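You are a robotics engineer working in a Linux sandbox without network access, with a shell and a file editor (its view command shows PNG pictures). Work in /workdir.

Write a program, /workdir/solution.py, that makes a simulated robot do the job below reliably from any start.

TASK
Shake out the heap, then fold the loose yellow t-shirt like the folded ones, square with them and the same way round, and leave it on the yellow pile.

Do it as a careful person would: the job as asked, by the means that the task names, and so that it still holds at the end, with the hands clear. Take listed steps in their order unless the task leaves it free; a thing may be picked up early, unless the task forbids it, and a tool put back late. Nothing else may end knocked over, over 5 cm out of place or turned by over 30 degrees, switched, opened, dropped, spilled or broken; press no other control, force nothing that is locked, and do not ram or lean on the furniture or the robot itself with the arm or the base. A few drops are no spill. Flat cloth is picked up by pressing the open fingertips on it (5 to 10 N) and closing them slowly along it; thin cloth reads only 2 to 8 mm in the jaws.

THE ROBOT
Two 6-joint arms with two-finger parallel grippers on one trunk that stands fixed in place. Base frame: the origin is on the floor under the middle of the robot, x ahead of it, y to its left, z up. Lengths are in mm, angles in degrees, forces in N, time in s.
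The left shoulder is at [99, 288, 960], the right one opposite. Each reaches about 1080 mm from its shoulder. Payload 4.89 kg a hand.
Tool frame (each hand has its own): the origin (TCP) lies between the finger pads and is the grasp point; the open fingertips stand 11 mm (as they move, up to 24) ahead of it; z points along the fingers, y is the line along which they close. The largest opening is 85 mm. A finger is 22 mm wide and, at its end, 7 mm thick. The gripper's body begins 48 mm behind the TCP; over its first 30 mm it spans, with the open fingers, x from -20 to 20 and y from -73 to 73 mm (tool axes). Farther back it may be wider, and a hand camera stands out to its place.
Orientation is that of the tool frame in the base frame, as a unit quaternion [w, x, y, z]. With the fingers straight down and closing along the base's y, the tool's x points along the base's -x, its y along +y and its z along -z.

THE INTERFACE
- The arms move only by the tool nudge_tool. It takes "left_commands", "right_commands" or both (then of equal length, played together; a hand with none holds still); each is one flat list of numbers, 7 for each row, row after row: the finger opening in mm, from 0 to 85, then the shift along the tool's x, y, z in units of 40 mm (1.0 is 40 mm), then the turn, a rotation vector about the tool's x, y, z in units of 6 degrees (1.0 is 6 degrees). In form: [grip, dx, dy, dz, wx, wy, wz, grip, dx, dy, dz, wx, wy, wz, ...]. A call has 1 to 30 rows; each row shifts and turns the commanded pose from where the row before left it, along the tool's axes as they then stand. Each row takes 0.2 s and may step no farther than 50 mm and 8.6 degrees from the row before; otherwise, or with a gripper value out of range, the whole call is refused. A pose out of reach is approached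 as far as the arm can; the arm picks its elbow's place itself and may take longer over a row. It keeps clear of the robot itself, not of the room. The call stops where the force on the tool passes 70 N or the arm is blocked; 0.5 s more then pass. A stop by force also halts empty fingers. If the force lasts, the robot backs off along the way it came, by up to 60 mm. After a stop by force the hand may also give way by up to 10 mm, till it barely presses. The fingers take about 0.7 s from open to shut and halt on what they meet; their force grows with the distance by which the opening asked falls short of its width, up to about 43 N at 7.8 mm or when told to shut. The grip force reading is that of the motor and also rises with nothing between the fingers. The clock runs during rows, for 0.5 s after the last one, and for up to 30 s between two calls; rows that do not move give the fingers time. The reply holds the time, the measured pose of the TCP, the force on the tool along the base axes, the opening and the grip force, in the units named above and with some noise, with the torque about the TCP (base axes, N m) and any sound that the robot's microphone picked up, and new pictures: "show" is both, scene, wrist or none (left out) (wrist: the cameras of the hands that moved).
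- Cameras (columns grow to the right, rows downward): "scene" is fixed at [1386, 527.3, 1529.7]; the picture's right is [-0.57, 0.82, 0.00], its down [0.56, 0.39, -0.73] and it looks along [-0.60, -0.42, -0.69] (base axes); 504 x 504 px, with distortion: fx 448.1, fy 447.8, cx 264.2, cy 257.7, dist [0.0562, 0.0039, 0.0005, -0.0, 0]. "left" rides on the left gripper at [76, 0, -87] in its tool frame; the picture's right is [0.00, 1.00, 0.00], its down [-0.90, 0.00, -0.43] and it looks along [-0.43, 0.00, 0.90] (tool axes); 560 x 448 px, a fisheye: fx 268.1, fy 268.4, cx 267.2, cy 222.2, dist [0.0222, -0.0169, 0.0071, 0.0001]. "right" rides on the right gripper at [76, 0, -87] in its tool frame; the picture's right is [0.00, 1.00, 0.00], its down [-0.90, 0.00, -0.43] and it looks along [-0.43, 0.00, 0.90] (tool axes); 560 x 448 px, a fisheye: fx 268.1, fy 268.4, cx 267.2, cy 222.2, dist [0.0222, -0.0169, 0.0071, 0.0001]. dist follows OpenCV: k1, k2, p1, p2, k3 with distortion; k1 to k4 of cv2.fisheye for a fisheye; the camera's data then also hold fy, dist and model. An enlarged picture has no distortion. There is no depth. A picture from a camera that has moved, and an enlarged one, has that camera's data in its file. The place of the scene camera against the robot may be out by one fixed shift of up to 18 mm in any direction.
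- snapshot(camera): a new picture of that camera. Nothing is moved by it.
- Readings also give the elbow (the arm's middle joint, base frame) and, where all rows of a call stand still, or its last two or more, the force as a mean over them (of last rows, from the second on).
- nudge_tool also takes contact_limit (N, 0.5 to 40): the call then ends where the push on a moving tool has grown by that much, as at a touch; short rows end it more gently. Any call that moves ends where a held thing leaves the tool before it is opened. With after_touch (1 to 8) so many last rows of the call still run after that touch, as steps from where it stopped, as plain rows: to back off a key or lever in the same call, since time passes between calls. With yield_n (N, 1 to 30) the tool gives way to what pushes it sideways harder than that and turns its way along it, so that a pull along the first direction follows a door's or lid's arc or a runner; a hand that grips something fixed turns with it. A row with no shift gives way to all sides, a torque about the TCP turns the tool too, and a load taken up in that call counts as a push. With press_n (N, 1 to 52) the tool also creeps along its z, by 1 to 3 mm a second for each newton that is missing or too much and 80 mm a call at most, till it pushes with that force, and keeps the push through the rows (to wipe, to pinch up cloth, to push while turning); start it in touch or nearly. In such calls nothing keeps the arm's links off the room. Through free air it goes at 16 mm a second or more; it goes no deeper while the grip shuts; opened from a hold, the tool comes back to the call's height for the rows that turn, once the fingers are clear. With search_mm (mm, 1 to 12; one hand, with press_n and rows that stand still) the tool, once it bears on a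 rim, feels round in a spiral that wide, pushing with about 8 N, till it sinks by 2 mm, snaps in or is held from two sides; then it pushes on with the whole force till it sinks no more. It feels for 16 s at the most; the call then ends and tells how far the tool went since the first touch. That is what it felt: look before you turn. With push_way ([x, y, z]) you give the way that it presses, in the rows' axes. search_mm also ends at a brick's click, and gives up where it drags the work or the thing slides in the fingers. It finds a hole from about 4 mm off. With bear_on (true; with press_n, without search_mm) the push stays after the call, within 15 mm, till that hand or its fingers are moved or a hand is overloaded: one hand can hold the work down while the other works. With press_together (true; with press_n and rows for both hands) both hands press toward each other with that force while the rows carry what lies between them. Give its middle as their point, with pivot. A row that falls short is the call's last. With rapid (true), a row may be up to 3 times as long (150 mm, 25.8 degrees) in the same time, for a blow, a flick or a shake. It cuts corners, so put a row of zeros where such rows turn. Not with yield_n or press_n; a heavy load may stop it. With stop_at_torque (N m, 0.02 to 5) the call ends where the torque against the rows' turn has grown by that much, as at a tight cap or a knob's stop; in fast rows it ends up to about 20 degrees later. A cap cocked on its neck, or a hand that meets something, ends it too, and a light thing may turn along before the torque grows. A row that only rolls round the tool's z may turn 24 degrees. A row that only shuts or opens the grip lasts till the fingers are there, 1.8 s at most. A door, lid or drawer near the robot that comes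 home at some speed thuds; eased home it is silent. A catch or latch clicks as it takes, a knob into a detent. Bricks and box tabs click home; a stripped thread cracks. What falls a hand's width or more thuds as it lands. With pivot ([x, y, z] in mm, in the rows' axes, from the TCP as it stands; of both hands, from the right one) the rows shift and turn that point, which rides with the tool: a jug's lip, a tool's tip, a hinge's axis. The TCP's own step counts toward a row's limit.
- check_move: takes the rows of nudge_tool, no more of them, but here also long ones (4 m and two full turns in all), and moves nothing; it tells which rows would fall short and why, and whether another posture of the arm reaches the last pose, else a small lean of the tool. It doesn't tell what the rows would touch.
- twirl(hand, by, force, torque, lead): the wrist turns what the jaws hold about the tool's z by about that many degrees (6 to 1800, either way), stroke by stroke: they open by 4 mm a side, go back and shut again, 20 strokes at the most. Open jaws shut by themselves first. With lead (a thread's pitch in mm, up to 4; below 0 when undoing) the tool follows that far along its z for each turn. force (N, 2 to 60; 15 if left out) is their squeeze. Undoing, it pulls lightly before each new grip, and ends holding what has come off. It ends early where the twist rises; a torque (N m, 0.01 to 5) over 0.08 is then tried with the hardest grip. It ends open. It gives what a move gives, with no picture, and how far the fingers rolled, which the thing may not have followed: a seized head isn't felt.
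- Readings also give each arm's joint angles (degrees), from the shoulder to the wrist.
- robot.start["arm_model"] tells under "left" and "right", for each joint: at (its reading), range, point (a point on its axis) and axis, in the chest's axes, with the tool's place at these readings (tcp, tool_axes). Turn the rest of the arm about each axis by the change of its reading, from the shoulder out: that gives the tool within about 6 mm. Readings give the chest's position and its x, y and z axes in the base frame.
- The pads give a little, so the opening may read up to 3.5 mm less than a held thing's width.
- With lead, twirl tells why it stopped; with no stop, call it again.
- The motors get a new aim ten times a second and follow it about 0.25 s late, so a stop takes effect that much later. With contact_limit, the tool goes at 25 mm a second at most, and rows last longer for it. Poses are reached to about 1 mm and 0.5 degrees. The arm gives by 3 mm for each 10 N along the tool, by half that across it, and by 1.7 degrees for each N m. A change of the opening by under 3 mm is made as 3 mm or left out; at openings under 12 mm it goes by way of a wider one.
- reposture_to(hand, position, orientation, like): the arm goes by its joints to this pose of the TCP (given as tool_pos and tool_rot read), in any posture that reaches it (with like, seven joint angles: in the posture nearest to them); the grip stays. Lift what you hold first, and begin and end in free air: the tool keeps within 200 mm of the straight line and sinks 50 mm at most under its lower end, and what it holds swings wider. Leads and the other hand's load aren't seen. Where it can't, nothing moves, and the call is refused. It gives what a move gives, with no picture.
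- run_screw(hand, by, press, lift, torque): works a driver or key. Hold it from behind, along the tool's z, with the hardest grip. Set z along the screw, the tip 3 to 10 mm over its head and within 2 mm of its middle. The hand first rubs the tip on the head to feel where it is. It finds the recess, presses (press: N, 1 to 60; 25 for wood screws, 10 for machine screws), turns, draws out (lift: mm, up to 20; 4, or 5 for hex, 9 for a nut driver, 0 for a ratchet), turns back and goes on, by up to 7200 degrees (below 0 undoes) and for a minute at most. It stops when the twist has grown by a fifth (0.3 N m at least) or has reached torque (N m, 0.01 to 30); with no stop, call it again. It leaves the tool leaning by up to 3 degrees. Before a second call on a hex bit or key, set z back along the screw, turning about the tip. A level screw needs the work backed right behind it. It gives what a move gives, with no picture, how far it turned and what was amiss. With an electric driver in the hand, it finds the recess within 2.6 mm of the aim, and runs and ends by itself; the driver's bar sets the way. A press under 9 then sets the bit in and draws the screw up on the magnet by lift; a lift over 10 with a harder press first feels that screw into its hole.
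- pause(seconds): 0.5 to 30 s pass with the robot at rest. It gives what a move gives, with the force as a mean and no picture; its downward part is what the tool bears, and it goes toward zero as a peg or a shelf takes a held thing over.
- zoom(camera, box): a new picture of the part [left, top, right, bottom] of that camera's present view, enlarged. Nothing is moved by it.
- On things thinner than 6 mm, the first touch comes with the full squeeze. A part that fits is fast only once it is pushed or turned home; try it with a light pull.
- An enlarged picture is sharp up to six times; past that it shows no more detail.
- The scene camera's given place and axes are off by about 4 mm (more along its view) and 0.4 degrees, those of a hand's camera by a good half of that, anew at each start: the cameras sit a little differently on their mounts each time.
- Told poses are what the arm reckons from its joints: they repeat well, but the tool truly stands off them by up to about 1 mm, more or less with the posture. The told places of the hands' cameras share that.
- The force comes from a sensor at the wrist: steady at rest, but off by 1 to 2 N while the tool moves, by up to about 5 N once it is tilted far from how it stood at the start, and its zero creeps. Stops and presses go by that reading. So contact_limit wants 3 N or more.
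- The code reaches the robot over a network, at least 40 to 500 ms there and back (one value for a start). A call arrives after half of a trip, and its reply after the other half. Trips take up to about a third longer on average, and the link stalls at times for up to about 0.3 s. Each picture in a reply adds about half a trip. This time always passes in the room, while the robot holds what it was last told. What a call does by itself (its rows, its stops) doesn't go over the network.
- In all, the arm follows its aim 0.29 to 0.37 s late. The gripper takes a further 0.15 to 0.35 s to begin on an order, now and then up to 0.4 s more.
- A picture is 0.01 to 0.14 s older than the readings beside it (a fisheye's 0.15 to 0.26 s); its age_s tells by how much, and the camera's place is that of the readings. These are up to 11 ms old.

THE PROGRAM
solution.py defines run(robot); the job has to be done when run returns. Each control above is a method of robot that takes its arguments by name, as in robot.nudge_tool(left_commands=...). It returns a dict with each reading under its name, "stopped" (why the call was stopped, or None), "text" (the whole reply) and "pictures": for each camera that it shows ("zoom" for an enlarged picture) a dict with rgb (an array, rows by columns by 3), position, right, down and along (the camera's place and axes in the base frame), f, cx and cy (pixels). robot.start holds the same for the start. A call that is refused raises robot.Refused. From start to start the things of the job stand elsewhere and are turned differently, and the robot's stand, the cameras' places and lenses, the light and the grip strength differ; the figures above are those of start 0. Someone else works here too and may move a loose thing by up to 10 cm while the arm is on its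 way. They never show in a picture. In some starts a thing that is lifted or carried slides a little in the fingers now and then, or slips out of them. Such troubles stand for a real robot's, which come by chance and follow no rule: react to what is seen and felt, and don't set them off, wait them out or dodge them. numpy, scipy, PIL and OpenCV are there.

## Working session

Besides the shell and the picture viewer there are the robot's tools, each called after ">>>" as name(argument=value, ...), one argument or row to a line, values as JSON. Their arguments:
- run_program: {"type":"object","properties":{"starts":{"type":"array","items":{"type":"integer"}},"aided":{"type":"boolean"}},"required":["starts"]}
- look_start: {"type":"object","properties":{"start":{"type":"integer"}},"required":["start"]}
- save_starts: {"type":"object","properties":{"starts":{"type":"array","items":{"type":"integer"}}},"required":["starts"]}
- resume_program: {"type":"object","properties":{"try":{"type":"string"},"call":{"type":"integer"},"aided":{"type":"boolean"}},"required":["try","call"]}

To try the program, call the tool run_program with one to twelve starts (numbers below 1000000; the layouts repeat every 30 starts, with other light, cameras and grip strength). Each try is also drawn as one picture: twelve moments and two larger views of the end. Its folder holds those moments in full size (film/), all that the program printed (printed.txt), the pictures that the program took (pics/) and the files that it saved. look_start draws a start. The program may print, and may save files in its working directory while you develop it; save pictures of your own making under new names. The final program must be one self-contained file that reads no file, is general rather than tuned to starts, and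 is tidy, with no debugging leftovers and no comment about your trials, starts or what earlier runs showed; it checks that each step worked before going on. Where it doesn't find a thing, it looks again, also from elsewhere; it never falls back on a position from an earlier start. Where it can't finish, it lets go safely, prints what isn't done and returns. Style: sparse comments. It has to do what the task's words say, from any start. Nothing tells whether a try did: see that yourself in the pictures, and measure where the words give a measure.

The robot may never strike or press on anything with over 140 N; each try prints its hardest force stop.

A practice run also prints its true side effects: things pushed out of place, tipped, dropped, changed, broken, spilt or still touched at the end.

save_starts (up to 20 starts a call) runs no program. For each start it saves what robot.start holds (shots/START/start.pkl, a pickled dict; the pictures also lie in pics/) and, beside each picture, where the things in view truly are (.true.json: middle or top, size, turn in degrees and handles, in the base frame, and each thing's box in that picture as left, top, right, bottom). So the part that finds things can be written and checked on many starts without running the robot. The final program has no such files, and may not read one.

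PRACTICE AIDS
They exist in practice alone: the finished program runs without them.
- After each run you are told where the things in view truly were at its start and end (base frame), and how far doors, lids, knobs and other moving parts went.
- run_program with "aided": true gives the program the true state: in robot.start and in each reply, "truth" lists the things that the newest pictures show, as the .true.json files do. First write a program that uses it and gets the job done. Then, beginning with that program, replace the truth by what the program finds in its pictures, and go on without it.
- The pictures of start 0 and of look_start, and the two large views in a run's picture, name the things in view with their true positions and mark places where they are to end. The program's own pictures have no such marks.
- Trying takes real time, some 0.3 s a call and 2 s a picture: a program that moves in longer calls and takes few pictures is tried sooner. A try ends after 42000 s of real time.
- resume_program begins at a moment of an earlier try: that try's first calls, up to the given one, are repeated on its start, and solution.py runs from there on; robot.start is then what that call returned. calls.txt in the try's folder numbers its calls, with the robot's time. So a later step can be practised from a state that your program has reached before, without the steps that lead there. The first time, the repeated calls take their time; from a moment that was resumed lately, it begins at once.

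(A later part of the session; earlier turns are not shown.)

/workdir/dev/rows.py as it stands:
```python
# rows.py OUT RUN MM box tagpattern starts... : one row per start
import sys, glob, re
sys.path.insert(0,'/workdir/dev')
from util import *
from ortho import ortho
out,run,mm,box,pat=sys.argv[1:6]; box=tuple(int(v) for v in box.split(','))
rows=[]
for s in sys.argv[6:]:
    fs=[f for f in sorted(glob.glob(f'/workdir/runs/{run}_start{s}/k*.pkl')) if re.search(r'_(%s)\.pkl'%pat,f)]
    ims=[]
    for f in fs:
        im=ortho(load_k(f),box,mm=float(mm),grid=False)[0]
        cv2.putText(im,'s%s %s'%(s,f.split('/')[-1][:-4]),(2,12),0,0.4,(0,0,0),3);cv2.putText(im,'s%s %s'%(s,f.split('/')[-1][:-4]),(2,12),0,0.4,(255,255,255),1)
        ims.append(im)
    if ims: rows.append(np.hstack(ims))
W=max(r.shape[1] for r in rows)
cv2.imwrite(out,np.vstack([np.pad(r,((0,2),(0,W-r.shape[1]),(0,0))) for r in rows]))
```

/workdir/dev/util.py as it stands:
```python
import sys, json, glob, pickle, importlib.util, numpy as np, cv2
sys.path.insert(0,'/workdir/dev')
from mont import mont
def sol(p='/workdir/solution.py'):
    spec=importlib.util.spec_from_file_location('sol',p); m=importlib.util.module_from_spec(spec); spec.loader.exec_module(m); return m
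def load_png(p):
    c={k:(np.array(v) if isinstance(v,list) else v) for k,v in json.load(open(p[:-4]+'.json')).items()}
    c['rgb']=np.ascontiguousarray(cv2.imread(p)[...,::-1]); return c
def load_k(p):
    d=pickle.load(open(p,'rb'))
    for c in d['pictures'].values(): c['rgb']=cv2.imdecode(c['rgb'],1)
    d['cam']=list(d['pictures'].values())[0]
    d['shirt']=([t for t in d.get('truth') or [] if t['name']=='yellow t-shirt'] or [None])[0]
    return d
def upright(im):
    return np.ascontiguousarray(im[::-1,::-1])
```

>>> run_program(
  starts=[1,2,4,3,5,6,7,8,10,14,15,18],
  aided=true,
)

```text
start 1: the program ran to its end; ended at 163 s after 59 calls; force stops 0; side effects: none; picture: runs/019_start1/film.png
truly, at the start (base frame, mm): yellow pile top [747.0, -98.0, 808.0], turned -82.0 degrees; yellow t-shirt middle [794.0, 331.0, 772.0], its own corners (two of the hem, then the upper outer ends) [[879.0, 346.0, 742.0], [802.0, 327.0, 741.0], [746.0, 429.0, 741.0], [851.0, 257.0, 741.0]], the middle of its top edge [704.0, 358.0, 742.0], 21% lying open; folded yellow t-shirt middle [759.0, -213.0, 777.0], turned -80.0 degrees; folded yellow t-shirt middle [770.0, -201.0, 756.0], turned -83.0 degrees; shirt board middle [763.0, -207.0, 743.0], turned -82.0 degrees
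truly, at the end (base frame, mm): yellow pile top [747.0, -98.0, 808.0], turned -82.0 degrees; yellow t-shirt middle [754.0, -211.0, 804.0], its own corners (two of the hem, then the upper outer ends) [[826.0, -171.0, 807.0], [852.0, -227.0, 809.0], [765.0, -288.0, 806.0], [796.0, -149.0, 799.0]], the middle of its top edge [863.0, -199.0, 797.0], 26% lying open; folded yellow t-shirt middle [759.0, -213.0, 777.0], turned -80.0 degrees; folded yellow t-shirt middle [770.0, -201.0, 756.0], turned -83.0 degrees; shirt board middle [763.0, -207.0, 743.0], turned -82.0 degrees

start 2: the program ran to its end; ended at 158 s after 59 calls; force stops 0; side effects: none; picture: runs/019_start2/film.png
truly, at the start (base frame, mm): yellow pile top [826.0, -170.0, 808.0], turned -104.0 degrees; yellow t-shirt middle [794.0, 331.0, 772.0], its own corners (two of the hem, then the upper outer ends) [[879.0, 346.0, 742.0], [802.0, 327.0, 741.0], [746.0, 429.0, 741.0], [851.0, 257.0, 741.0]], the middle of its top edge [704.0, 358.0, 742.0], 21% lying open; folded yellow t-shirt middle [793.0, -280.0, 777.0], turned -103.0 degrees; folded yellow t-shirt middle [803.0, -280.0, 756.0], turned -106.0 degrees; shirt board middle [799.0, -276.0, 743.0], turned -104.0 degrees
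truly, at the end (base frame, mm): yellow pile top [826.0, -170.0, 808.0], turned -104.0 degrees; yellow t-shirt middle [791.0, -283.0, 803.0], its own corners (two of the hem, then the upper outer ends) [[856.0, -259.0, 806.0], [852.0, -323.0, 799.0], [811.0, -346.0, 799.0], [857.0, -247.0, 804.0]], the middle of its top edge [906.0, -310.0, 786.0], 28% lying open; folded yellow t-shirt middle [793.0, -280.0, 777.0], turned -103.0 degrees; folded yellow t-shirt middle [803.0, -280.0, 756.0], turned -106.0 degrees; shirt board middle [799.0, -276.0, 743.0], turned -104.0 degrees

start 4: the program ran to its end; ended at 227 s after 75 calls; force stops 0; side effects: none; picture: runs/019_start4/film.png
truly, at the start (base frame, mm): yellow pile top [743.0, -160.0, 808.0], turned -83.0 degrees; yellow t-shirt middle [796.0, 349.0, 772.0], its own corners (two of the hem, then the upper outer ends) [[711.0, 334.0, 742.0], [788.0, 353.0, 741.0], [844.0, 251.0, 741.0], [739.0, 423.0, 741.0]], the middle of its top edge [886.0, 322.0, 742.0], 20% lying open; folded yellow t-shirt middle [752.0, -274.0, 777.0], turned -82.0 degrees
truly, at the end (base frame, mm): yellow pile top [743.0, -160.0, 808.0], turned -83.0 degrees; yellow t-shirt middle [746.0, -277.0, 802.0], its own corners (two of the hem, then the upper outer ends) [[796.0, -243.0, 802.0], [815.0, -319.0, 802.0], [832.0, -284.0, 794.0], [801.0, -214.0, 808.0]], the middle of its top edge [860.0, -253.0, 789.0], 29% lying open; folded yellow t-shirt middle [752.0, -274.0, 777.0], turned -82.0 degrees; folded yellow t-shirt middle [763.0, -264.0, 756.0], turned -84.0 degrees; shirt board middle [757.0, -269.0, 743.0], turned -83.0 degrees

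start 3: the program ran to its end; ended at 156 s after 60 calls; force stops 0; side effects: none; picture: runs/019_start3/film.png
truly, at the start (base frame, mm): yellow pile top [822.0, -82.0, 808.0], turned -99.0 degrees; yellow t-shirt middle [792.0, 354.0, 772.0], its own corners (two of the hem, then the upper outer ends) [[802.0, 397.0, 741.0], [821.0, 348.0, 742.0], [804.0, 241.0, 741.0], [738.0, 392.0, 741.0]], the middle of its top edge [790.0, 319.0, 783.0], 20% lying open
truly, at the end (base frame, mm): yellow pile top [822.0, -82.0, 808.0], turned -99.0 degrees; yellow t-shirt middle [790.0, -191.0, 804.0], its own corners (two of the hem, then the upper outer ends) [[869.0, -186.0, 808.0], [833.0, -226.0, 802.0], [835.0, -275.0, 801.0], [829.0, -150.0, 811.0]], the middle of its top edge [894.0, -199.0, 812.0], 26% lying open; folded yellow t-shirt middle [799.0, -194.0, 777.0], turned -98.0 degrees; folded yellow t-shirt middle [809.0, -198.0, 756.0], turned -100.0 degrees; shirt board middle [805.0, -190.0, 743.0], turned -99.0 degrees

start 5: the program ran to its end; ended at 175 s after 60 calls; force stops 0; side effects: none; picture: runs/019_start5/film.png
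truly, at the start (base frame, mm): yellow pile top [818.0, -157.0, 808.0], turned -109.0 degrees; yellow t-shirt middle [794.0, 331.0, 772.0], its own corners (two of the hem, then the upper outer ends) [[879.0, 346.0, 742.0], [802.0, 327.0, 741.0], [746.0, 429.0, 741.0], [851.0, 257.0, 741.0]], the middle of its top edge [704.0, 358.0, 742.0], 21% lying open; folded yellow t-shirt middle [776.0, -264.0, 777.0], turned -108.0 degrees; folded yellow t-shirt middle [785.0, -263.0, 756.0], turned -110.0 degrees
truly, at the end (base frame, mm): yellow pile top [818.0, -157.0, 808.0], turned -109.0 degrees; yellow t-shirt middle [771.0, -261.0, 802.0], its own corners (two of the hem, then the upper outer ends) [[841.0, -264.0, 805.0], [847.0, -320.0, 799.0], [790.0, -280.0, 796.0], [842.0, -231.0, 799.0]], the middle of its top edge [875.0, -304.0, 789.0], 27% lying open; folded yellow t-shirt middle [776.0, -264.0, 777.0], turned -108.0 degrees; folded yellow t-shirt middle [785.0, -263.0, 756.0], turned -110.0 degrees; shirt board middle [782.0, -261.0, 743.0], turned -109.0 degrees

start 6: the program ran to its end; ended at 189 s after 68 calls; force stops 0; side effects: none; picture: runs/019_start6/film.png
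truly, at the start (base frame, mm): yellow pile top [800.0, -196.0, 808.0], turned -75.0 degrees; yellow t-shirt middle [798.0, 326.0, 772.0], its own corners (two of the hem, then the upper outer ends) [[788.0, 283.0, 741.0], [769.0, 332.0, 742.0], [786.0, 439.0, 741.0], [852.0, 288.0, 741.0]], the middle of its top edge [800.0, 361.0, 783.0], 19% lying open; folded yellow t-shirt middle [825.0, -308.0, 777.0], turned -74.0 degrees
truly, at the end (base frame, mm): yellow pile top [800.0, -196.0, 808.0], turned -75.0 degrees; yellow t-shirt middle [815.0, -312.0, 801.0], its own corners (two of the hem, then the upper outer ends) [[866.0, -277.0, 794.0], [860.0, -323.0, 793.0], [895.0, -334.0, 789.0], [867.0, -249.0, 791.0]], the middle of its top edge [937.0, -270.0, 785.0], 29% lying open; folded yellow t-shirt middle [824.0, -308.0, 777.0], turned -74.0 degrees; folded yellow t-shirt middle [834.0, -297.0, 756.0], turned -76.0 degrees; shirt board middle [828.0, -302.0, 743.0], turned -75.0 degrees

start 7: the program ran to its end; ended at 127 s after 50 calls; force stops 0; side effects: none; picture: runs/019_start7/film.png
truly, at the start (base frame, mm): yellow pile top [777.0, -160.0, 808.0], turned -64.0 degrees; yellow t-shirt middle [794.0, 331.0, 772.0], its own corners (two of the hem, then the upper outer ends) [[879.0, 346.0, 742.0], [802.0, 327.0, 741.0], [746.0, 429.0, 741.0], [851.0, 257.0, 741.0]], the middle of its top edge [704.0, 358.0, 742.0], 21% lying open; folded yellow t-shirt middle [822.0, -266.0, 777.0], turned -63.0 degrees; folded yellow t-shirt middle [829.0, -261.0, 756.0], turned -65.0 degrees; shirt board middle [825.0, -259.0, 743.0], turned -64.0 degrees
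truly, at the end (base frame, mm): yellow pile top [777.0, -160.0, 808.0], turned -64.0 degrees; yellow t-shirt middle [761.0, 180.0, 750.0], its own corners (two of the hem, then the upper outer ends) [[961.0, 221.0, 774.0], [981.0, 142.0, 757.0], [649.0, 153.0, 764.0], [681.0, 259.0, 756.0]], the middle of its top edge [574.0, 172.0, 734.0], 46% lying open
Not done: the shirt does not lie neatly folded on the pile, because the shoulders were missed

start 8: the program ran to its end; ended at 165 s after 59 calls; force stops 0; side effects: none; picture: runs/019_start8/film.png
truly, at the start (base frame, mm): yellow pile top [745.0, -111.0, 808.0], turned -58.0 degrees; yellow t-shirt middle [794.0, 331.0, 772.0], its own corners (two of the hem, then the upper outer ends) [[879.0, 346.0, 742.0], [802.0, 327.0, 741.0], [746.0, 429.0, 741.0], [851.0, 257.0, 741.0]], the middle of its top edge [704.0, 359.0, 742.0], 21% lying open; folded yellow t-shirt middle [801.0, -211.0, 777.0], turned -57.0 degrees; folded yellow t-shirt middle [806.0, -206.0, 756.0], turned -60.0 degrees; shirt board middle [803.0, -204.0, 743.0], turned -58.0 degrees
truly, at the end (base frame, mm): yellow pile top [745.0, -111.0, 808.0], turned -58.0 degrees; yellow t-shirt middle [801.0, -211.0, 802.0], its own corners (two of the hem, then the upper outer ends) [[839.0, -146.0, 806.0], [882.0, -191.0, 807.0], [858.0, -237.0, 796.0], [821.0, -141.0, 799.0]], the middle of its top edge [907.0, -169.0, 789.0], 28% lying open; folded yellow t-shirt middle [801.0, -211.0, 777.0], turned -57.0 degrees; folded yellow t-shirt middle [806.0, -206.0, 756.0], turned -60.0 degrees; shirt board middle [803.0, -204.0, 743.0], turned -58.0 degrees

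start 10: the program ran to its end; ended at 150 s after 54 calls; force stops 0; side effects: none; picture: runs/019_start10/film.png
truly, at the start (base frame, mm): yellow pile top [865.0, -150.0, 808.0], turned -112.0 degrees; yellow t-shirt middle [794.0, 331.0, 772.0], its own corners (two of the hem, then the upper outer ends) [[879.0, 346.0, 742.0], [802.0, 327.0, 741.0], [746.0, 429.0, 741.0], [851.0, 257.0, 741.0]], the middle of its top edge [704.0, 358.0, 742.0], 21% lying open; folded yellow t-shirt middle [818.0, -254.0, 777.0], turned -110.0 degrees; folded yellow t-shirt middle [827.0, -251.0, 756.0], turned -113.0 degrees
truly, at the end (base frame, mm): yellow pile top [865.0, -150.0, 808.0], turned -112.0 degrees; yellow t-shirt middle [815.0, -250.0, 802.0], its own corners (two of the hem, then the upper outer ends) [[923.0, -279.0, 807.0], [913.0, -313.0, 802.0], [778.0, -298.0, 805.0], [847.0, -188.0, 801.0]], the middle of its top edge [904.0, -286.0, 804.0], 26% lying open; folded yellow t-shirt middle [818.0, -254.0, 777.0], turned -110.0 degrees; folded yellow t-shirt middle [827.0, -251.0, 756.0], turned -113.0 degrees; shirt board middle [825.0, -252.0, 743.0], turned -112.0 degrees

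start 14: the program ran to its end; ended at 183 s after 67 calls; force stops 0; side effects: none; picture: runs/019_start14/film.png
truly, at the start (base frame, mm): yellow pile top [789.0, -183.0, 808.0], turned -93.0 degrees; yellow t-shirt middle [792.0, 354.0, 772.0], its own corners (two of the hem, then the upper outer ends) [[802.0, 397.0, 741.0], [821.0, 348.0, 742.0], [804.0, 241.0, 741.0], [738.0, 392.0, 741.0]], the middle of its top edge [790.0, 319.0, 783.0], 20% lying open; folded yellow t-shirt middle [779.0, -298.0, 777.0], turned -92.0 degrees; folded yellow t-shirt middle [789.0, -296.0, 756.0], turned -94.0 degrees; shirt board middle [784.0, -293.0, 743.0], turned -93.0 degrees
truly, at the end (base frame, mm): yellow pile top [789.0, -183.0, 808.0], turned -93.0 degrees; yellow t-shirt middle [779.0, -301.0, 803.0], its own corners (two of the hem, then the upper outer ends) [[833.0, -278.0, 806.0], [830.0, -344.0, 801.0], [832.0, -384.0, 809.0], [840.0, -274.0, 800.0]], the middle of its top edge [901.0, -301.0, 784.0], 28% lying open; folded yellow t-shirt middle [779.0, -298.0, 777.0], turned -92.0 degrees; folded yellow t-shirt middle [789.0, -296.0, 756.0], turned -94.0 degrees; shirt board middle [784.0, -293.0, 743.0], turned -93.0 degrees

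start 15: the program ran to its end; ended at 188 s after 67 calls; force stops 0; side effects: none; picture: runs/019_start15/film.png
truly, at the start (base frame, mm): yellow pile top [747.0, -135.0, 808.0], turned -58.0 degrees; yellow t-shirt middle [794.0, 331.0, 772.0], its own corners (two of the hem, then the upper outer ends) [[879.0, 346.0, 742.0], [802.0, 327.0, 741.0], [746.0, 429.0, 741.0], [851.0, 257.0, 741.0]], the middle of its top edge [704.0, 358.0, 742.0], 21% lying open; folded yellow t-shirt middle [803.0, -235.0, 777.0], turned -57.0 degrees; folded yellow t-shirt middle [808.0, -230.0, 756.0], turned -60.0 degrees; shirt board middle [805.0, -228.0, 743.0], turned -58.0 degrees
truly, at the end (base frame, mm): yellow pile top [747.0, -135.0, 808.0], turned -58.0 degrees; yellow t-shirt middle [796.0, -232.0, 802.0], its own corners (two of the hem, then the upper outer ends) [[861.0, -162.0, 802.0], [892.0, -222.0, 804.0], [826.0, -229.0, 792.0], [798.0, -151.0, 796.0]], the middle of its top edge [897.0, -180.0, 796.0], 28% lying open; folded yellow t-shirt middle [803.0, -235.0, 777.0], turned -57.0 degrees; folded yellow t-shirt middle [808.0, -230.0, 756.0], turned -60.0 degrees; shirt board middle [805.0, -228.0, 743.0], turned -58.0 degrees

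start 18: the program ran to its end; ended at 201 s after 68 calls; force stops 0; side effects: none; picture: runs/019_start18/film.png
truly, at the start (base frame, mm): yellow pile top [743.0, -95.0, 808.0], turned -78.0 degrees; yellow t-shirt middle [797.0, 326.0, 772.0], its own corners (two of the hem, then the upper outer ends) [[788.0, 283.0, 741.0], [769.0, 333.0, 742.0], [785.0, 439.0, 741.0], [852.0, 289.0, 741.0]], the middle of its top edge [800.0, 361.0, 783.0], 19% lying open; folded yellow t-shirt middle [761.0, -208.0, 777.0], turned -77.0 degrees; folded yellow t-shirt middle [771.0, -196.0, 756.0], turned -79.0 degrees; shirt board middle [765.0, -203.0, 743.0], turned -78.0 degrees
truly, at the end (base frame, mm): yellow pile top [743.0, -95.0, 808.0], turned -78.0 degrees; yellow t-shirt middle [752.0, -208.0, 802.0], its own corners (two of the hem, then the upper outer ends) [[830.0, -175.0, 805.0], [820.0, -224.0, 793.0], [824.0, -267.0, 799.0], [755.0, -140.0, 800.0]], the middle of its top edge [862.0, -173.0, 789.0], 27% lying open; folded yellow t-shirt middle [761.0, -208.0, 777.0], turned -77.0 degrees; folded yellow t-shirt middle [771.0, -196.0, 756.0], turned -79.0 degrees; shirt board middle [765.0, -203.0, 743.0], turned -78.0 degrees
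```

```bash
cd /workdir; for s in 1 2 4 3 5 6 7 8 10 14 15 18; do echo "== $s $(grep '^variant' runs/019_start$s/log.txt | cut -c25-70) $(grep '^step' runs/019_start$s/log.txt | cut -c6- | tr '\n' ' ')"; grep '^shirt\|^strip\|FAILED\|^packet\|^end\|^clamp\|EMPTY\|^smooth' runs/019_start$s/log.txt | sed 's/fit \[.*hem/hem/' | cut -c1-200; grep "^PIC" runs/019_start$s/log.txt | grep "side\|strip\|half\|end " | sed 's/.*PIC [0-9]* \([a-z]*\).*, \([0-9.]*\), \([0-9.]*\))$/\1 \2 \3/' | tr '\n' ' '; echo; done; python dev/endm.py view/e19.png 019 1 2 4 3 5 6 8 10 14 15 18
```

```text
== 1 'HALF_WIDTH': 84, 'SLEEVE_UP': 10, 'piles': 1} trail ends hem 
shirt [997.4, 152.7] 174.46 hem 1.11 [[165, 164], [166, 165], [167, 158], [240, 203], [198, 188]]
smooth left [322.2, 194.5] 24 [4.1, 39.3]
smooth right [315.3, 227.8] 32 [-7.3, -5.5]
shirt [1000.9, 163.7] 174.53 hem 13.14 [[166, 160], [169, 164], [170, 162], [246, 220], [218, 220]]
shirt [997.9, 145.5] 172.93 hem 6.9 [[92, 161], [91, 165], [85, 162], [80, 224], [75, 210]]
strip [1000.5, 167.4] 176.06 89.76 80.31 out 7.99 short 28.49 collar [419.9, 1.7] [[90, 91], [89, 90], [86, 84], [84, 82], [79, 88]]
strip [979.6, 173.6] 177.32 88.4 80.67 out 8.61 short 7.05 collar False [[85, 87], [87, 87], [85, 83], [82, 82], [77, 89]]
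clamp 398.34 70
packet [558.0, 194.3] -1.37 length 221.64 width 167.32 177.79 out 1.78 print 1.1 [0.9, -7.3]
end [5.4, 3.7] [13.6, 11.0] print 1.0 [7.5, -2.7]
side 0.98 761.0 side 0.72 773.0 strip 0.47 781.0 strip 0.46 780.0 half 0.25 782.0 end 0.26 829.0 
== 2 'HALF_WIDTH': 84, 'SLEEVE_UP': -3, 'piles': 1} trail ends hem 
shirt [1001.0, 156.0] 177.24 hem 8.31 [[162, 163], [165, 158], [166, 153], [229, 190], [182, 128]]
smooth left [319.7, 181.6] 20 [0.2, 52.5]
smooth right [310.4, 217.7] 32 [-12.3, -15.7]
shirt [976.3, 164.3] 178.07 hem 1.1 [[162, 163], [166, 162], [163, 163], [243, 245], [163, 135]]
shirt [997.5, 144.5] 174.55 hem 14.0 [[83, 160], [86, 159], [87, 157], [89, 211], [85, 183]]
strip [1000.2, 170.1] 178.92 85.4 85.19 out 3.43 short 27.28 collar [420.0, -0.1] [[85, 81], [86, 86], [84, 88], [88, 84], [83, 85]]
strip [979.8, 172.5] 179.46 83.26 84.26 out 2.22 short 6.86 collar False [[83, 83], [83, 85], [84, 86], [83, 83], [82, 86]]
clamp 395.52 70
packet [556.0, 178.0] -0.27 length 232.26 width 175.66 164.57 out 2.01 print 0.86 [8.3, -5.5]
end [2.4, -6.3] [13.7, 1.0] print 1.0 [20.2, -5.6]
CHECK the shirt does not lie square on the pile FAILED 
side 0.93 758.0 side 0.7 779.0 strip 0.48 781.0 strip 0.47 781.0 half 0.27 778.0 end 0.28 823.0 
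== 4 'HALF_WIDTH': 82, 'SLEEVE_UP': 10, 'piles': 1} trail ends corner sleeves hem 
shirt [1006.7, 149.6] 177.3 hem -1.84 [[163, 167], [163, 160], [167, 161], [238, 190], [201, 181]]
smooth left [319.5, 180.3] 20 [0.0, 53.8]
smooth right [317.6, 228.1] 28 [-4.7, -5.7]
shirt [1004.1, 159.4] 178.03 hem 3.18 [[165, 166], [165, 161], [169, 164], [242, 238], [212, 204]]
shirt [1005.8, 143.9] 175.95 hem 0.05 [[97, 165], [95, 162], [92, 161], [93, 233], [91, 202]]
strip [1006.6, 160.6] 178.9 89.43 84.59 out 3.79 short 33.65 collar [424.1, -4.0] [[89, 93], [89, 90], [87, 86], [88, 86], [84, 88]]
strip [970.3, 163.2] 179.35 89.81 83.36 out 5.19 short -2.72 collar False [[90, 91], [88, 88], [86, 85], [85, 85], [83, 89]]
clamp 386.08 70
packet [560.1, 169.8] -1.04 length 233.0 width 175.28 178.18 out 2.46 print 1.05 [12.7, 4.2]
end [-8.3, -10.1] [6.2, 9.1] print 0.98 [8.1, 4.3]
side 0.99 763.0 side 0.74 775.0 strip 0.5 791.0 strip 0.47 790.0 half 0.27 779.0 end 0.29 827.0 
== 3 'HALF_WIDTH': 84, 'SLEEVE_UP': -3, 'piles': 1} trail ends hem 
shirt [1007.5, 186.5] 177.15 hem -1.34 [[163, 160], [161, 162], [161, 160], [196, 205], [199, 155]]
smooth left [318.8, 195.6] 20 [-1.3, 38.5]
smooth right [318.9, 183.8] 20 [-5.6, -50.0]
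shirt [990.2, 200.2] 178.14 hem -1.53 [[163, 161], [162, 167], [159, 170], [238, 240], [190, 170]]
shirt [1005.4, 183.4] 177.02 hem 6.38 [[87, 159], [89, 165], [90, 169], [89, 243], [89, 202]]
shirt [961.5, 140.1] 177.65 hem 0.08 [[86, 159], [93, 164], [93, 168], [95, 245], [92, 179]]
strip [961.9, 159.3] 181.74 87.7 86.0 out 2.05 short -10.96 collar False [[83, 90], [87, 88], [87, 85], [86, 88], [82, 84]]
clamp 379.17 70
packet [560.8, 142.1] 4.97 length 211.29 width 177.17 174.64 out 3.28 print 1.03 [-9.9, 8.1]
end [-3.0, 1.9] [-0.8, 8.8] print 0.97 [0.1, 13.3]
side 0.96 765.0 side 0.76 778.0 side 0.72 770.0 strip 0.46 787.0 half 0.24 794.0 end 0.26 852.0 
== 5 'HALF_WIDTH': 82, 'SLEEVE_UP': -3, 'piles': 1} trail ends hem 
shirt [1005.8, 145.4] 176.44 hem 3.74 [[160, 157], [158, 157], [162, 157], [233, 210], [169, 192]]
smooth left [320.5, 209.3] 36 [0.1, 24.7]
smooth right [300.8, 212.5] 32 [-22.5, -20.2]
shirt [1004.3, 145.3] 175.31 hem 13.11 [[159, 156], [161, 159], [165, 162], [243, 220], [188, 217]]
shirt [1000.0, 126.1] 173.52 hem 1.21 [[80, 161], [79, 161], [77, 162], [74, 227], [69, 201]]
strip [996.5, 151.4] 174.38 83.58 78.21 out 2.65 short 25.47 collar False [[83, 84], [82, 83], [82, 80], [78, 80], [78, 80]]
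strip [969.3, 160.9] 175.57 82.74 78.43 out 4.95 short -2.59 collar False [[82, 83], [81, 82], [81, 80], [78, 80], [77, 85]]
clamp 390.86 70
packet [557.9, 190.2] -2.86 length 225.92 width 167.56 162.81 out 1.19 print 0.95 [2.1, -3.4]
end [-2.1, -2.1] [8.3, 6.9] print 1.05 [6.4, -3.2]
side 0.97 761.0 side 0.71 782.0 strip 0.46 794.0 strip 0.45 792.0 half 0.25 785.0 end 0.27 826.0 
== 6 'HALF_WIDTH': 84, 'SLEEVE_UP': 10, 'piles': 1} trail ends sleeves hem 
shirt [1006.3, 140.8] 177.97 hem 8.94 [[158, 160], [161, 160], [162, 154], [210, 200], [172, 150]]
smooth left [319.3, 191.9] 20 [-1.2, 42.1]
smooth right [320.0, 200.9] 20 [-3.2, -33.0]
shirt [1008.2, 149.4] 179.4 hem 24.33 [[150, 156], [161, 163], [162, 163], [223, 225], [191, 175]]
shirt [1006.9, 130.6] 176.39 hem 14.22 [[81, 160], [84, 162], [84, 162], [87, 224], [89, 180]]
strip [1015.0, 156.2] 181.36 81.81 85.02 out 1.73 short 42.11 collar [429.9, -4.1] [[81, 81], [82, 82], [84, 85], [85, 83], [84, 85]]
strip [974.8, 156.7] 181.82 79.43 83.63 out 3.27 short 2.02 collar False [[80, 81], [82, 81], [82, 82], [83, 83], [83, 87]]
clamp 392.25 70
packet [563.1, 143.6] 2.04 length 235.91 width 164.33 169.19 out 1.31 print 1.01 [14.8, -2.1]
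end [-10.0, -0.6] [13.1, 2.5] print 1.05 [15.8, -0.9]
side 0.93 765.0 side 0.72 775.0 strip 0.47 782.0 strip 0.44 783.0 half 0.27 776.0 end 0.29 820.0 
== 7 'HALF_WIDTH': 82, 'SLEEVE_UP': 10, 'piles': 1} trail ends hem 
shirt [1004.2, 138.6] 174.52 hem 1.93 [[161, 159], [158, 163], [160, 156], [237, 156], [181, 90]]
smooth left [250.2, 157.9] 32 [-23.9, 64.6]
smooth right [300.8, 217.0] 40 [-22.7, -14.9]
shirt [967.2, 167.1] 178.7 hem 0.47 [[160, 158], [159, 164], [158, 182], [256, 144], [162, 40]]
shirt [972.8, 143.9] 172.63 hem -0.34 [[96, 161], [86, 164], [79, 159], [90, 184], [93, 41]]
strip [957.5, 175.5] 180.62 90.22 71.54 out 19.19 short -15.44 collar False [[91, 87], [87, 88], [77, 81], [76, 92], [72, 40]]
CHECK the sides do not lie straight FAILED 
strip [978.3, 178.3] 182.39 90.76 66.9 out 28.47 short 5.62 collar False [[93, 83], [89, 86], [80, 84], [74, 100], [67, 61]]
CHECK the sides do not lie straight FAILED 
clamp 396.54 70
EMPTY
side 0.85 767.0 side 0.62 776.0 strip 0.42 789.0 strip 0.46 787.0 
== 8 'HALF_WIDTH': 84, 'SLEEVE_UP': -3, 'piles': 1} trail ends hem 
shirt [1006.4, 146.3] 174.91 hem 9.12 [[162, 164], [164, 160], [166, 157], [235, 207], [204, 207]]
smooth left [325.9, 203.4] 32 [6.6, 30.1]
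smooth right [317.8, 224.0] 32 [-5.1, -9.6]
shirt [1003.8, 150.7] 174.75 hem 13.52 [[163, 162], [165, 161], [166, 162], [242, 226], [212, 214]]
shirt [1002.1, 133.4] 172.99 hem 5.89 [[88, 161], [88, 160], [85, 160], [80, 229], [74, 201]]
strip [1005.1, 152.5] 173.64 87.85 83.07 out 2.72 short 34.64 collar [423.1, 8.0] [[85, 89], [87, 87], [88, 87], [84, 83], [81, 84]]
strip [970.6, 164.8] 175.43 86.78 82.7 out 4.3 short -1.24 collar False [[86, 87], [86, 86], [86, 85], [82, 83], [79, 88]]
clamp 392.39 70
packet [565.8, 206.8] -2.78 length 199.69 width 174.02 172.85 out 4.5 print 0.92 [4.3, -10.4]
end [6.1, -5.6] [12.1, -1.0] print 0.96 [15.9, -10.6]
side 0.99 757.0 side 0.72 786.0 strip 0.49 781.0 strip 0.46 778.0 half 0.23 792.0 end 0.28 827.0 
== 10 'HALF_WIDTH': 84, 'SLEEVE_UP': 10, 'piles': 1} trail ends hem 
shirt [992.2, 155.2] 177.87 hem 0.8 [[161, 162], [161, 161], [159, 164], [219, 224], [153, 173]]
smooth left [317.7, 216.7] 36 [-3.7, 17.5]
smooth right [301.2, 200.2] 28 [-22.0, -33.0]
shirt [973.0, 142.2] 176.49 hem -0.72 [[161, 160], [162, 162], [163, 164], [241, 241], [145, 179]]
shirt [978.7, 123.4] 175.38 hem 1.41 [[82, 159], [78, 162], [76, 164], [72, 247], [68, 185]]
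strip [979.9, 147.9] 177.72 81.46 77.87 out 2.3 short 7.18 collar [395.5, 10.9] [[83, 79], [80, 82], [80, 81], [78, 79], [77, 79]]
clamp 397.97 70
packet [558.5, 160.0] -2.83 length 211.75 width 157.88 167.09 out 2.03 print 0.96 [-22.9, 1.3]
end [4.9, 2.0] [2.5, 0.6] print 0.99 [-12.6, 2.2]
side 0.94 762.0 side 0.69 774.0 strip 0.45 792.0 half 0.24 786.0 end 0.26 823.0 
== 14 'HALF_WIDTH': 82, 'SLEEVE_UP': -3, 'piles': 1} trail ends sleeves hem 
shirt [1009.6, 146.2] 177.08 hem 15.94 [[162, 162], [161, 161], [161, 162], [230, 201], [159, 135]]
smooth left [310.1, 186.5] 0 [-9.5, 48.1]
smooth right [302.4, 209.6] 28 [-20.8, -23.4]
shirt [1009.3, 150.4] 177.16 hem 25.44 [[151, 158], [162, 161], [163, 162], [230, 219], [181, 147]]
shirt [1003.0, 131.9] 173.91 hem 12.9 [[102, 160], [95, 163], [89, 163], [87, 223], [82, 153]]
strip [1006.8, 146.0] 176.23 89.79 76.95 out 4.11 short 34.72 collar [421.9, 1.9] [[93, 88], [88, 88], [82, 84], [84, 79], [78, 78]]
strip [973.8, 143.4] 175.36 88.94 77.76 out 1.98 short 2.03 collar [395.9, -0.3] [[90, 86], [86, 87], [81, 83], [80, 79], [79, 78]]
clamp 395.74 70
packet [559.5, 177.3] -6.96 length 222.18 width 166.97 178.99 out 4.28 print 0.9 [21.3, 2.1]
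end [3.9, 1.1] [22.6, -5.6] print 1.02 [27.3, 0.7]
CHECK the shirt does not lie square on the pile FAILED 
side 0.9 767.0 side 0.7 777.0 strip 0.46 790.0 strip 0.44 789.0 half 0.24 790.0 end 0.28 826.0 
== 15 'HALF_WIDTH': 86, 'SLEEVE_UP': -3, 'piles': 1} trail ends sleeves hem 
shirt [1003.4, 146.4] 179.06 hem 2.48 [[161, 163], [162, 160], [162, 158], [211, 203], [153, 158]]
smooth left [316.6, 192.0] 16 [-4.7, 42.1]
smooth right [312.0, 195.6] 0 [-10.6, -38.3]
shirt [1002.4, 136.5] 175.31 hem 20.43 [[158, 159], [164, 160], [170, 156], [246, 207], [216, 232]]
shirt [988.5, 119.6] 172.63 hem 0.08 [[95, 162], [96, 160], [92, 157], [92, 221], [89, 178]]
strip [990.4, 140.6] 176.9 89.48 79.95 out 1.76 short 17.97 collar [410.2, -4.8] [[89, 88], [88, 89], [85, 85], [83, 82], [79, 82]]
strip [976.3, 139.7] 176.57 87.87 79.96 out 2.34 short 3.94 collar False [[87, 89], [88, 87], [84, 83], [82, 82], [80, 82]]
clamp 396.15 70
packet [557.1, 158.6] -1.9 length 224.86 width 171.06 173.5 out 1.05 print 1.08 [-3.3, -4.0]
end [1.0, 1.0] [7.7, 17.2] print 0.98 [2.8, 3.5]
side 0.95 761.0 side 0.72 778.0 strip 0.47 781.0 strip 0.46 780.0 half 0.26 782.0 end 0.28 826.0 
== 18 'HALF_WIDTH': 84, 'SLEEVE_UP': 3, 'piles': 1} trail ends sleeves hem 
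shirt [1004.8, 144.2] 179.64 hem 8.91 [[156, 162], [155, 163], [158, 163], [214, 220], [205, 171]]
smooth left [320.5, 212.3] 24 [-1.3, 21.7]
smooth right [318.0, 204.4] 20 [-4.2, -29.6]
shirt [982.8, 143.2] 179.44 hem -2.9 [[158, 159], [162, 162], [167, 161], [240, 244], [193, 163]]
shirt [991.0, 124.0] 176.75 hem 0.39 [[86, 162], [86, 163], [84, 159], [89, 235], [88, 173]]
strip [994.6, 148.1] 180.47 83.28 83.15 out 3.91 short 21.57 collar [412.0, -5.9] [[82, 86], [83, 83], [82, 82], [84, 82], [81, 87]]
strip [970.6, 149.0] 180.6 83.09 81.41 out 7.25 short -2.37 collar False [[83, 85], [84, 82], [81, 81], [82, 82], [81, 89]]
clamp 386.37 70
packet [560.2, 141.2] 1.25 length 223.27 width 163.84 175.63 out 1.13 print 0.97 [-2.7, -2.6]
end [-1.6, 3.1] [4.0, 3.3] print 1.0 [5.1, 4.2]
side 0.97 758.0 side 0.73 773.0 strip 0.47 786.0 strip 0.46 788.0 half 0.26 778.0 end 0.27 825.0 
```

```bash
cd /workdir; for r in 018 019; do for s in 1 4 8; do grep -o "real [0-9]*" runs/${r}_start$s/log.txt | awk -v n="$r $s" '{t+=$2} END {print n, t/60, "min"}'; done; done; ls -la --time-style=full-iso runs/019_start4/log.txt runs/019_start1/log.txt; python dev/rows.py view/r19a.png 019 2.0 520,1060,-130,440 'side|strip|half' 2 10 14 3 7 8 2>&1 | tail -2; python dev/rows.py view/r19b.png 019 2.0 520,1060,-130,440 'side|strip|half' 1 4 5 6 15 18 2>&1 | tail -2
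```

```text
018 1 72.1333 min
018 4 73.1833 min
018 8 72.2833 min
019 1 82.7833 min
019 4 103.4 min
019 8 86.3 min
-rw-r--r-- 1 agent agent 14839 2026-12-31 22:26:01.649207034 +0000 runs/019_start1/log.txt
-rw-r--r-- 1 agent agent 18769 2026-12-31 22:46:50.542303340 +0000 runs/019_start4/log.txt
```

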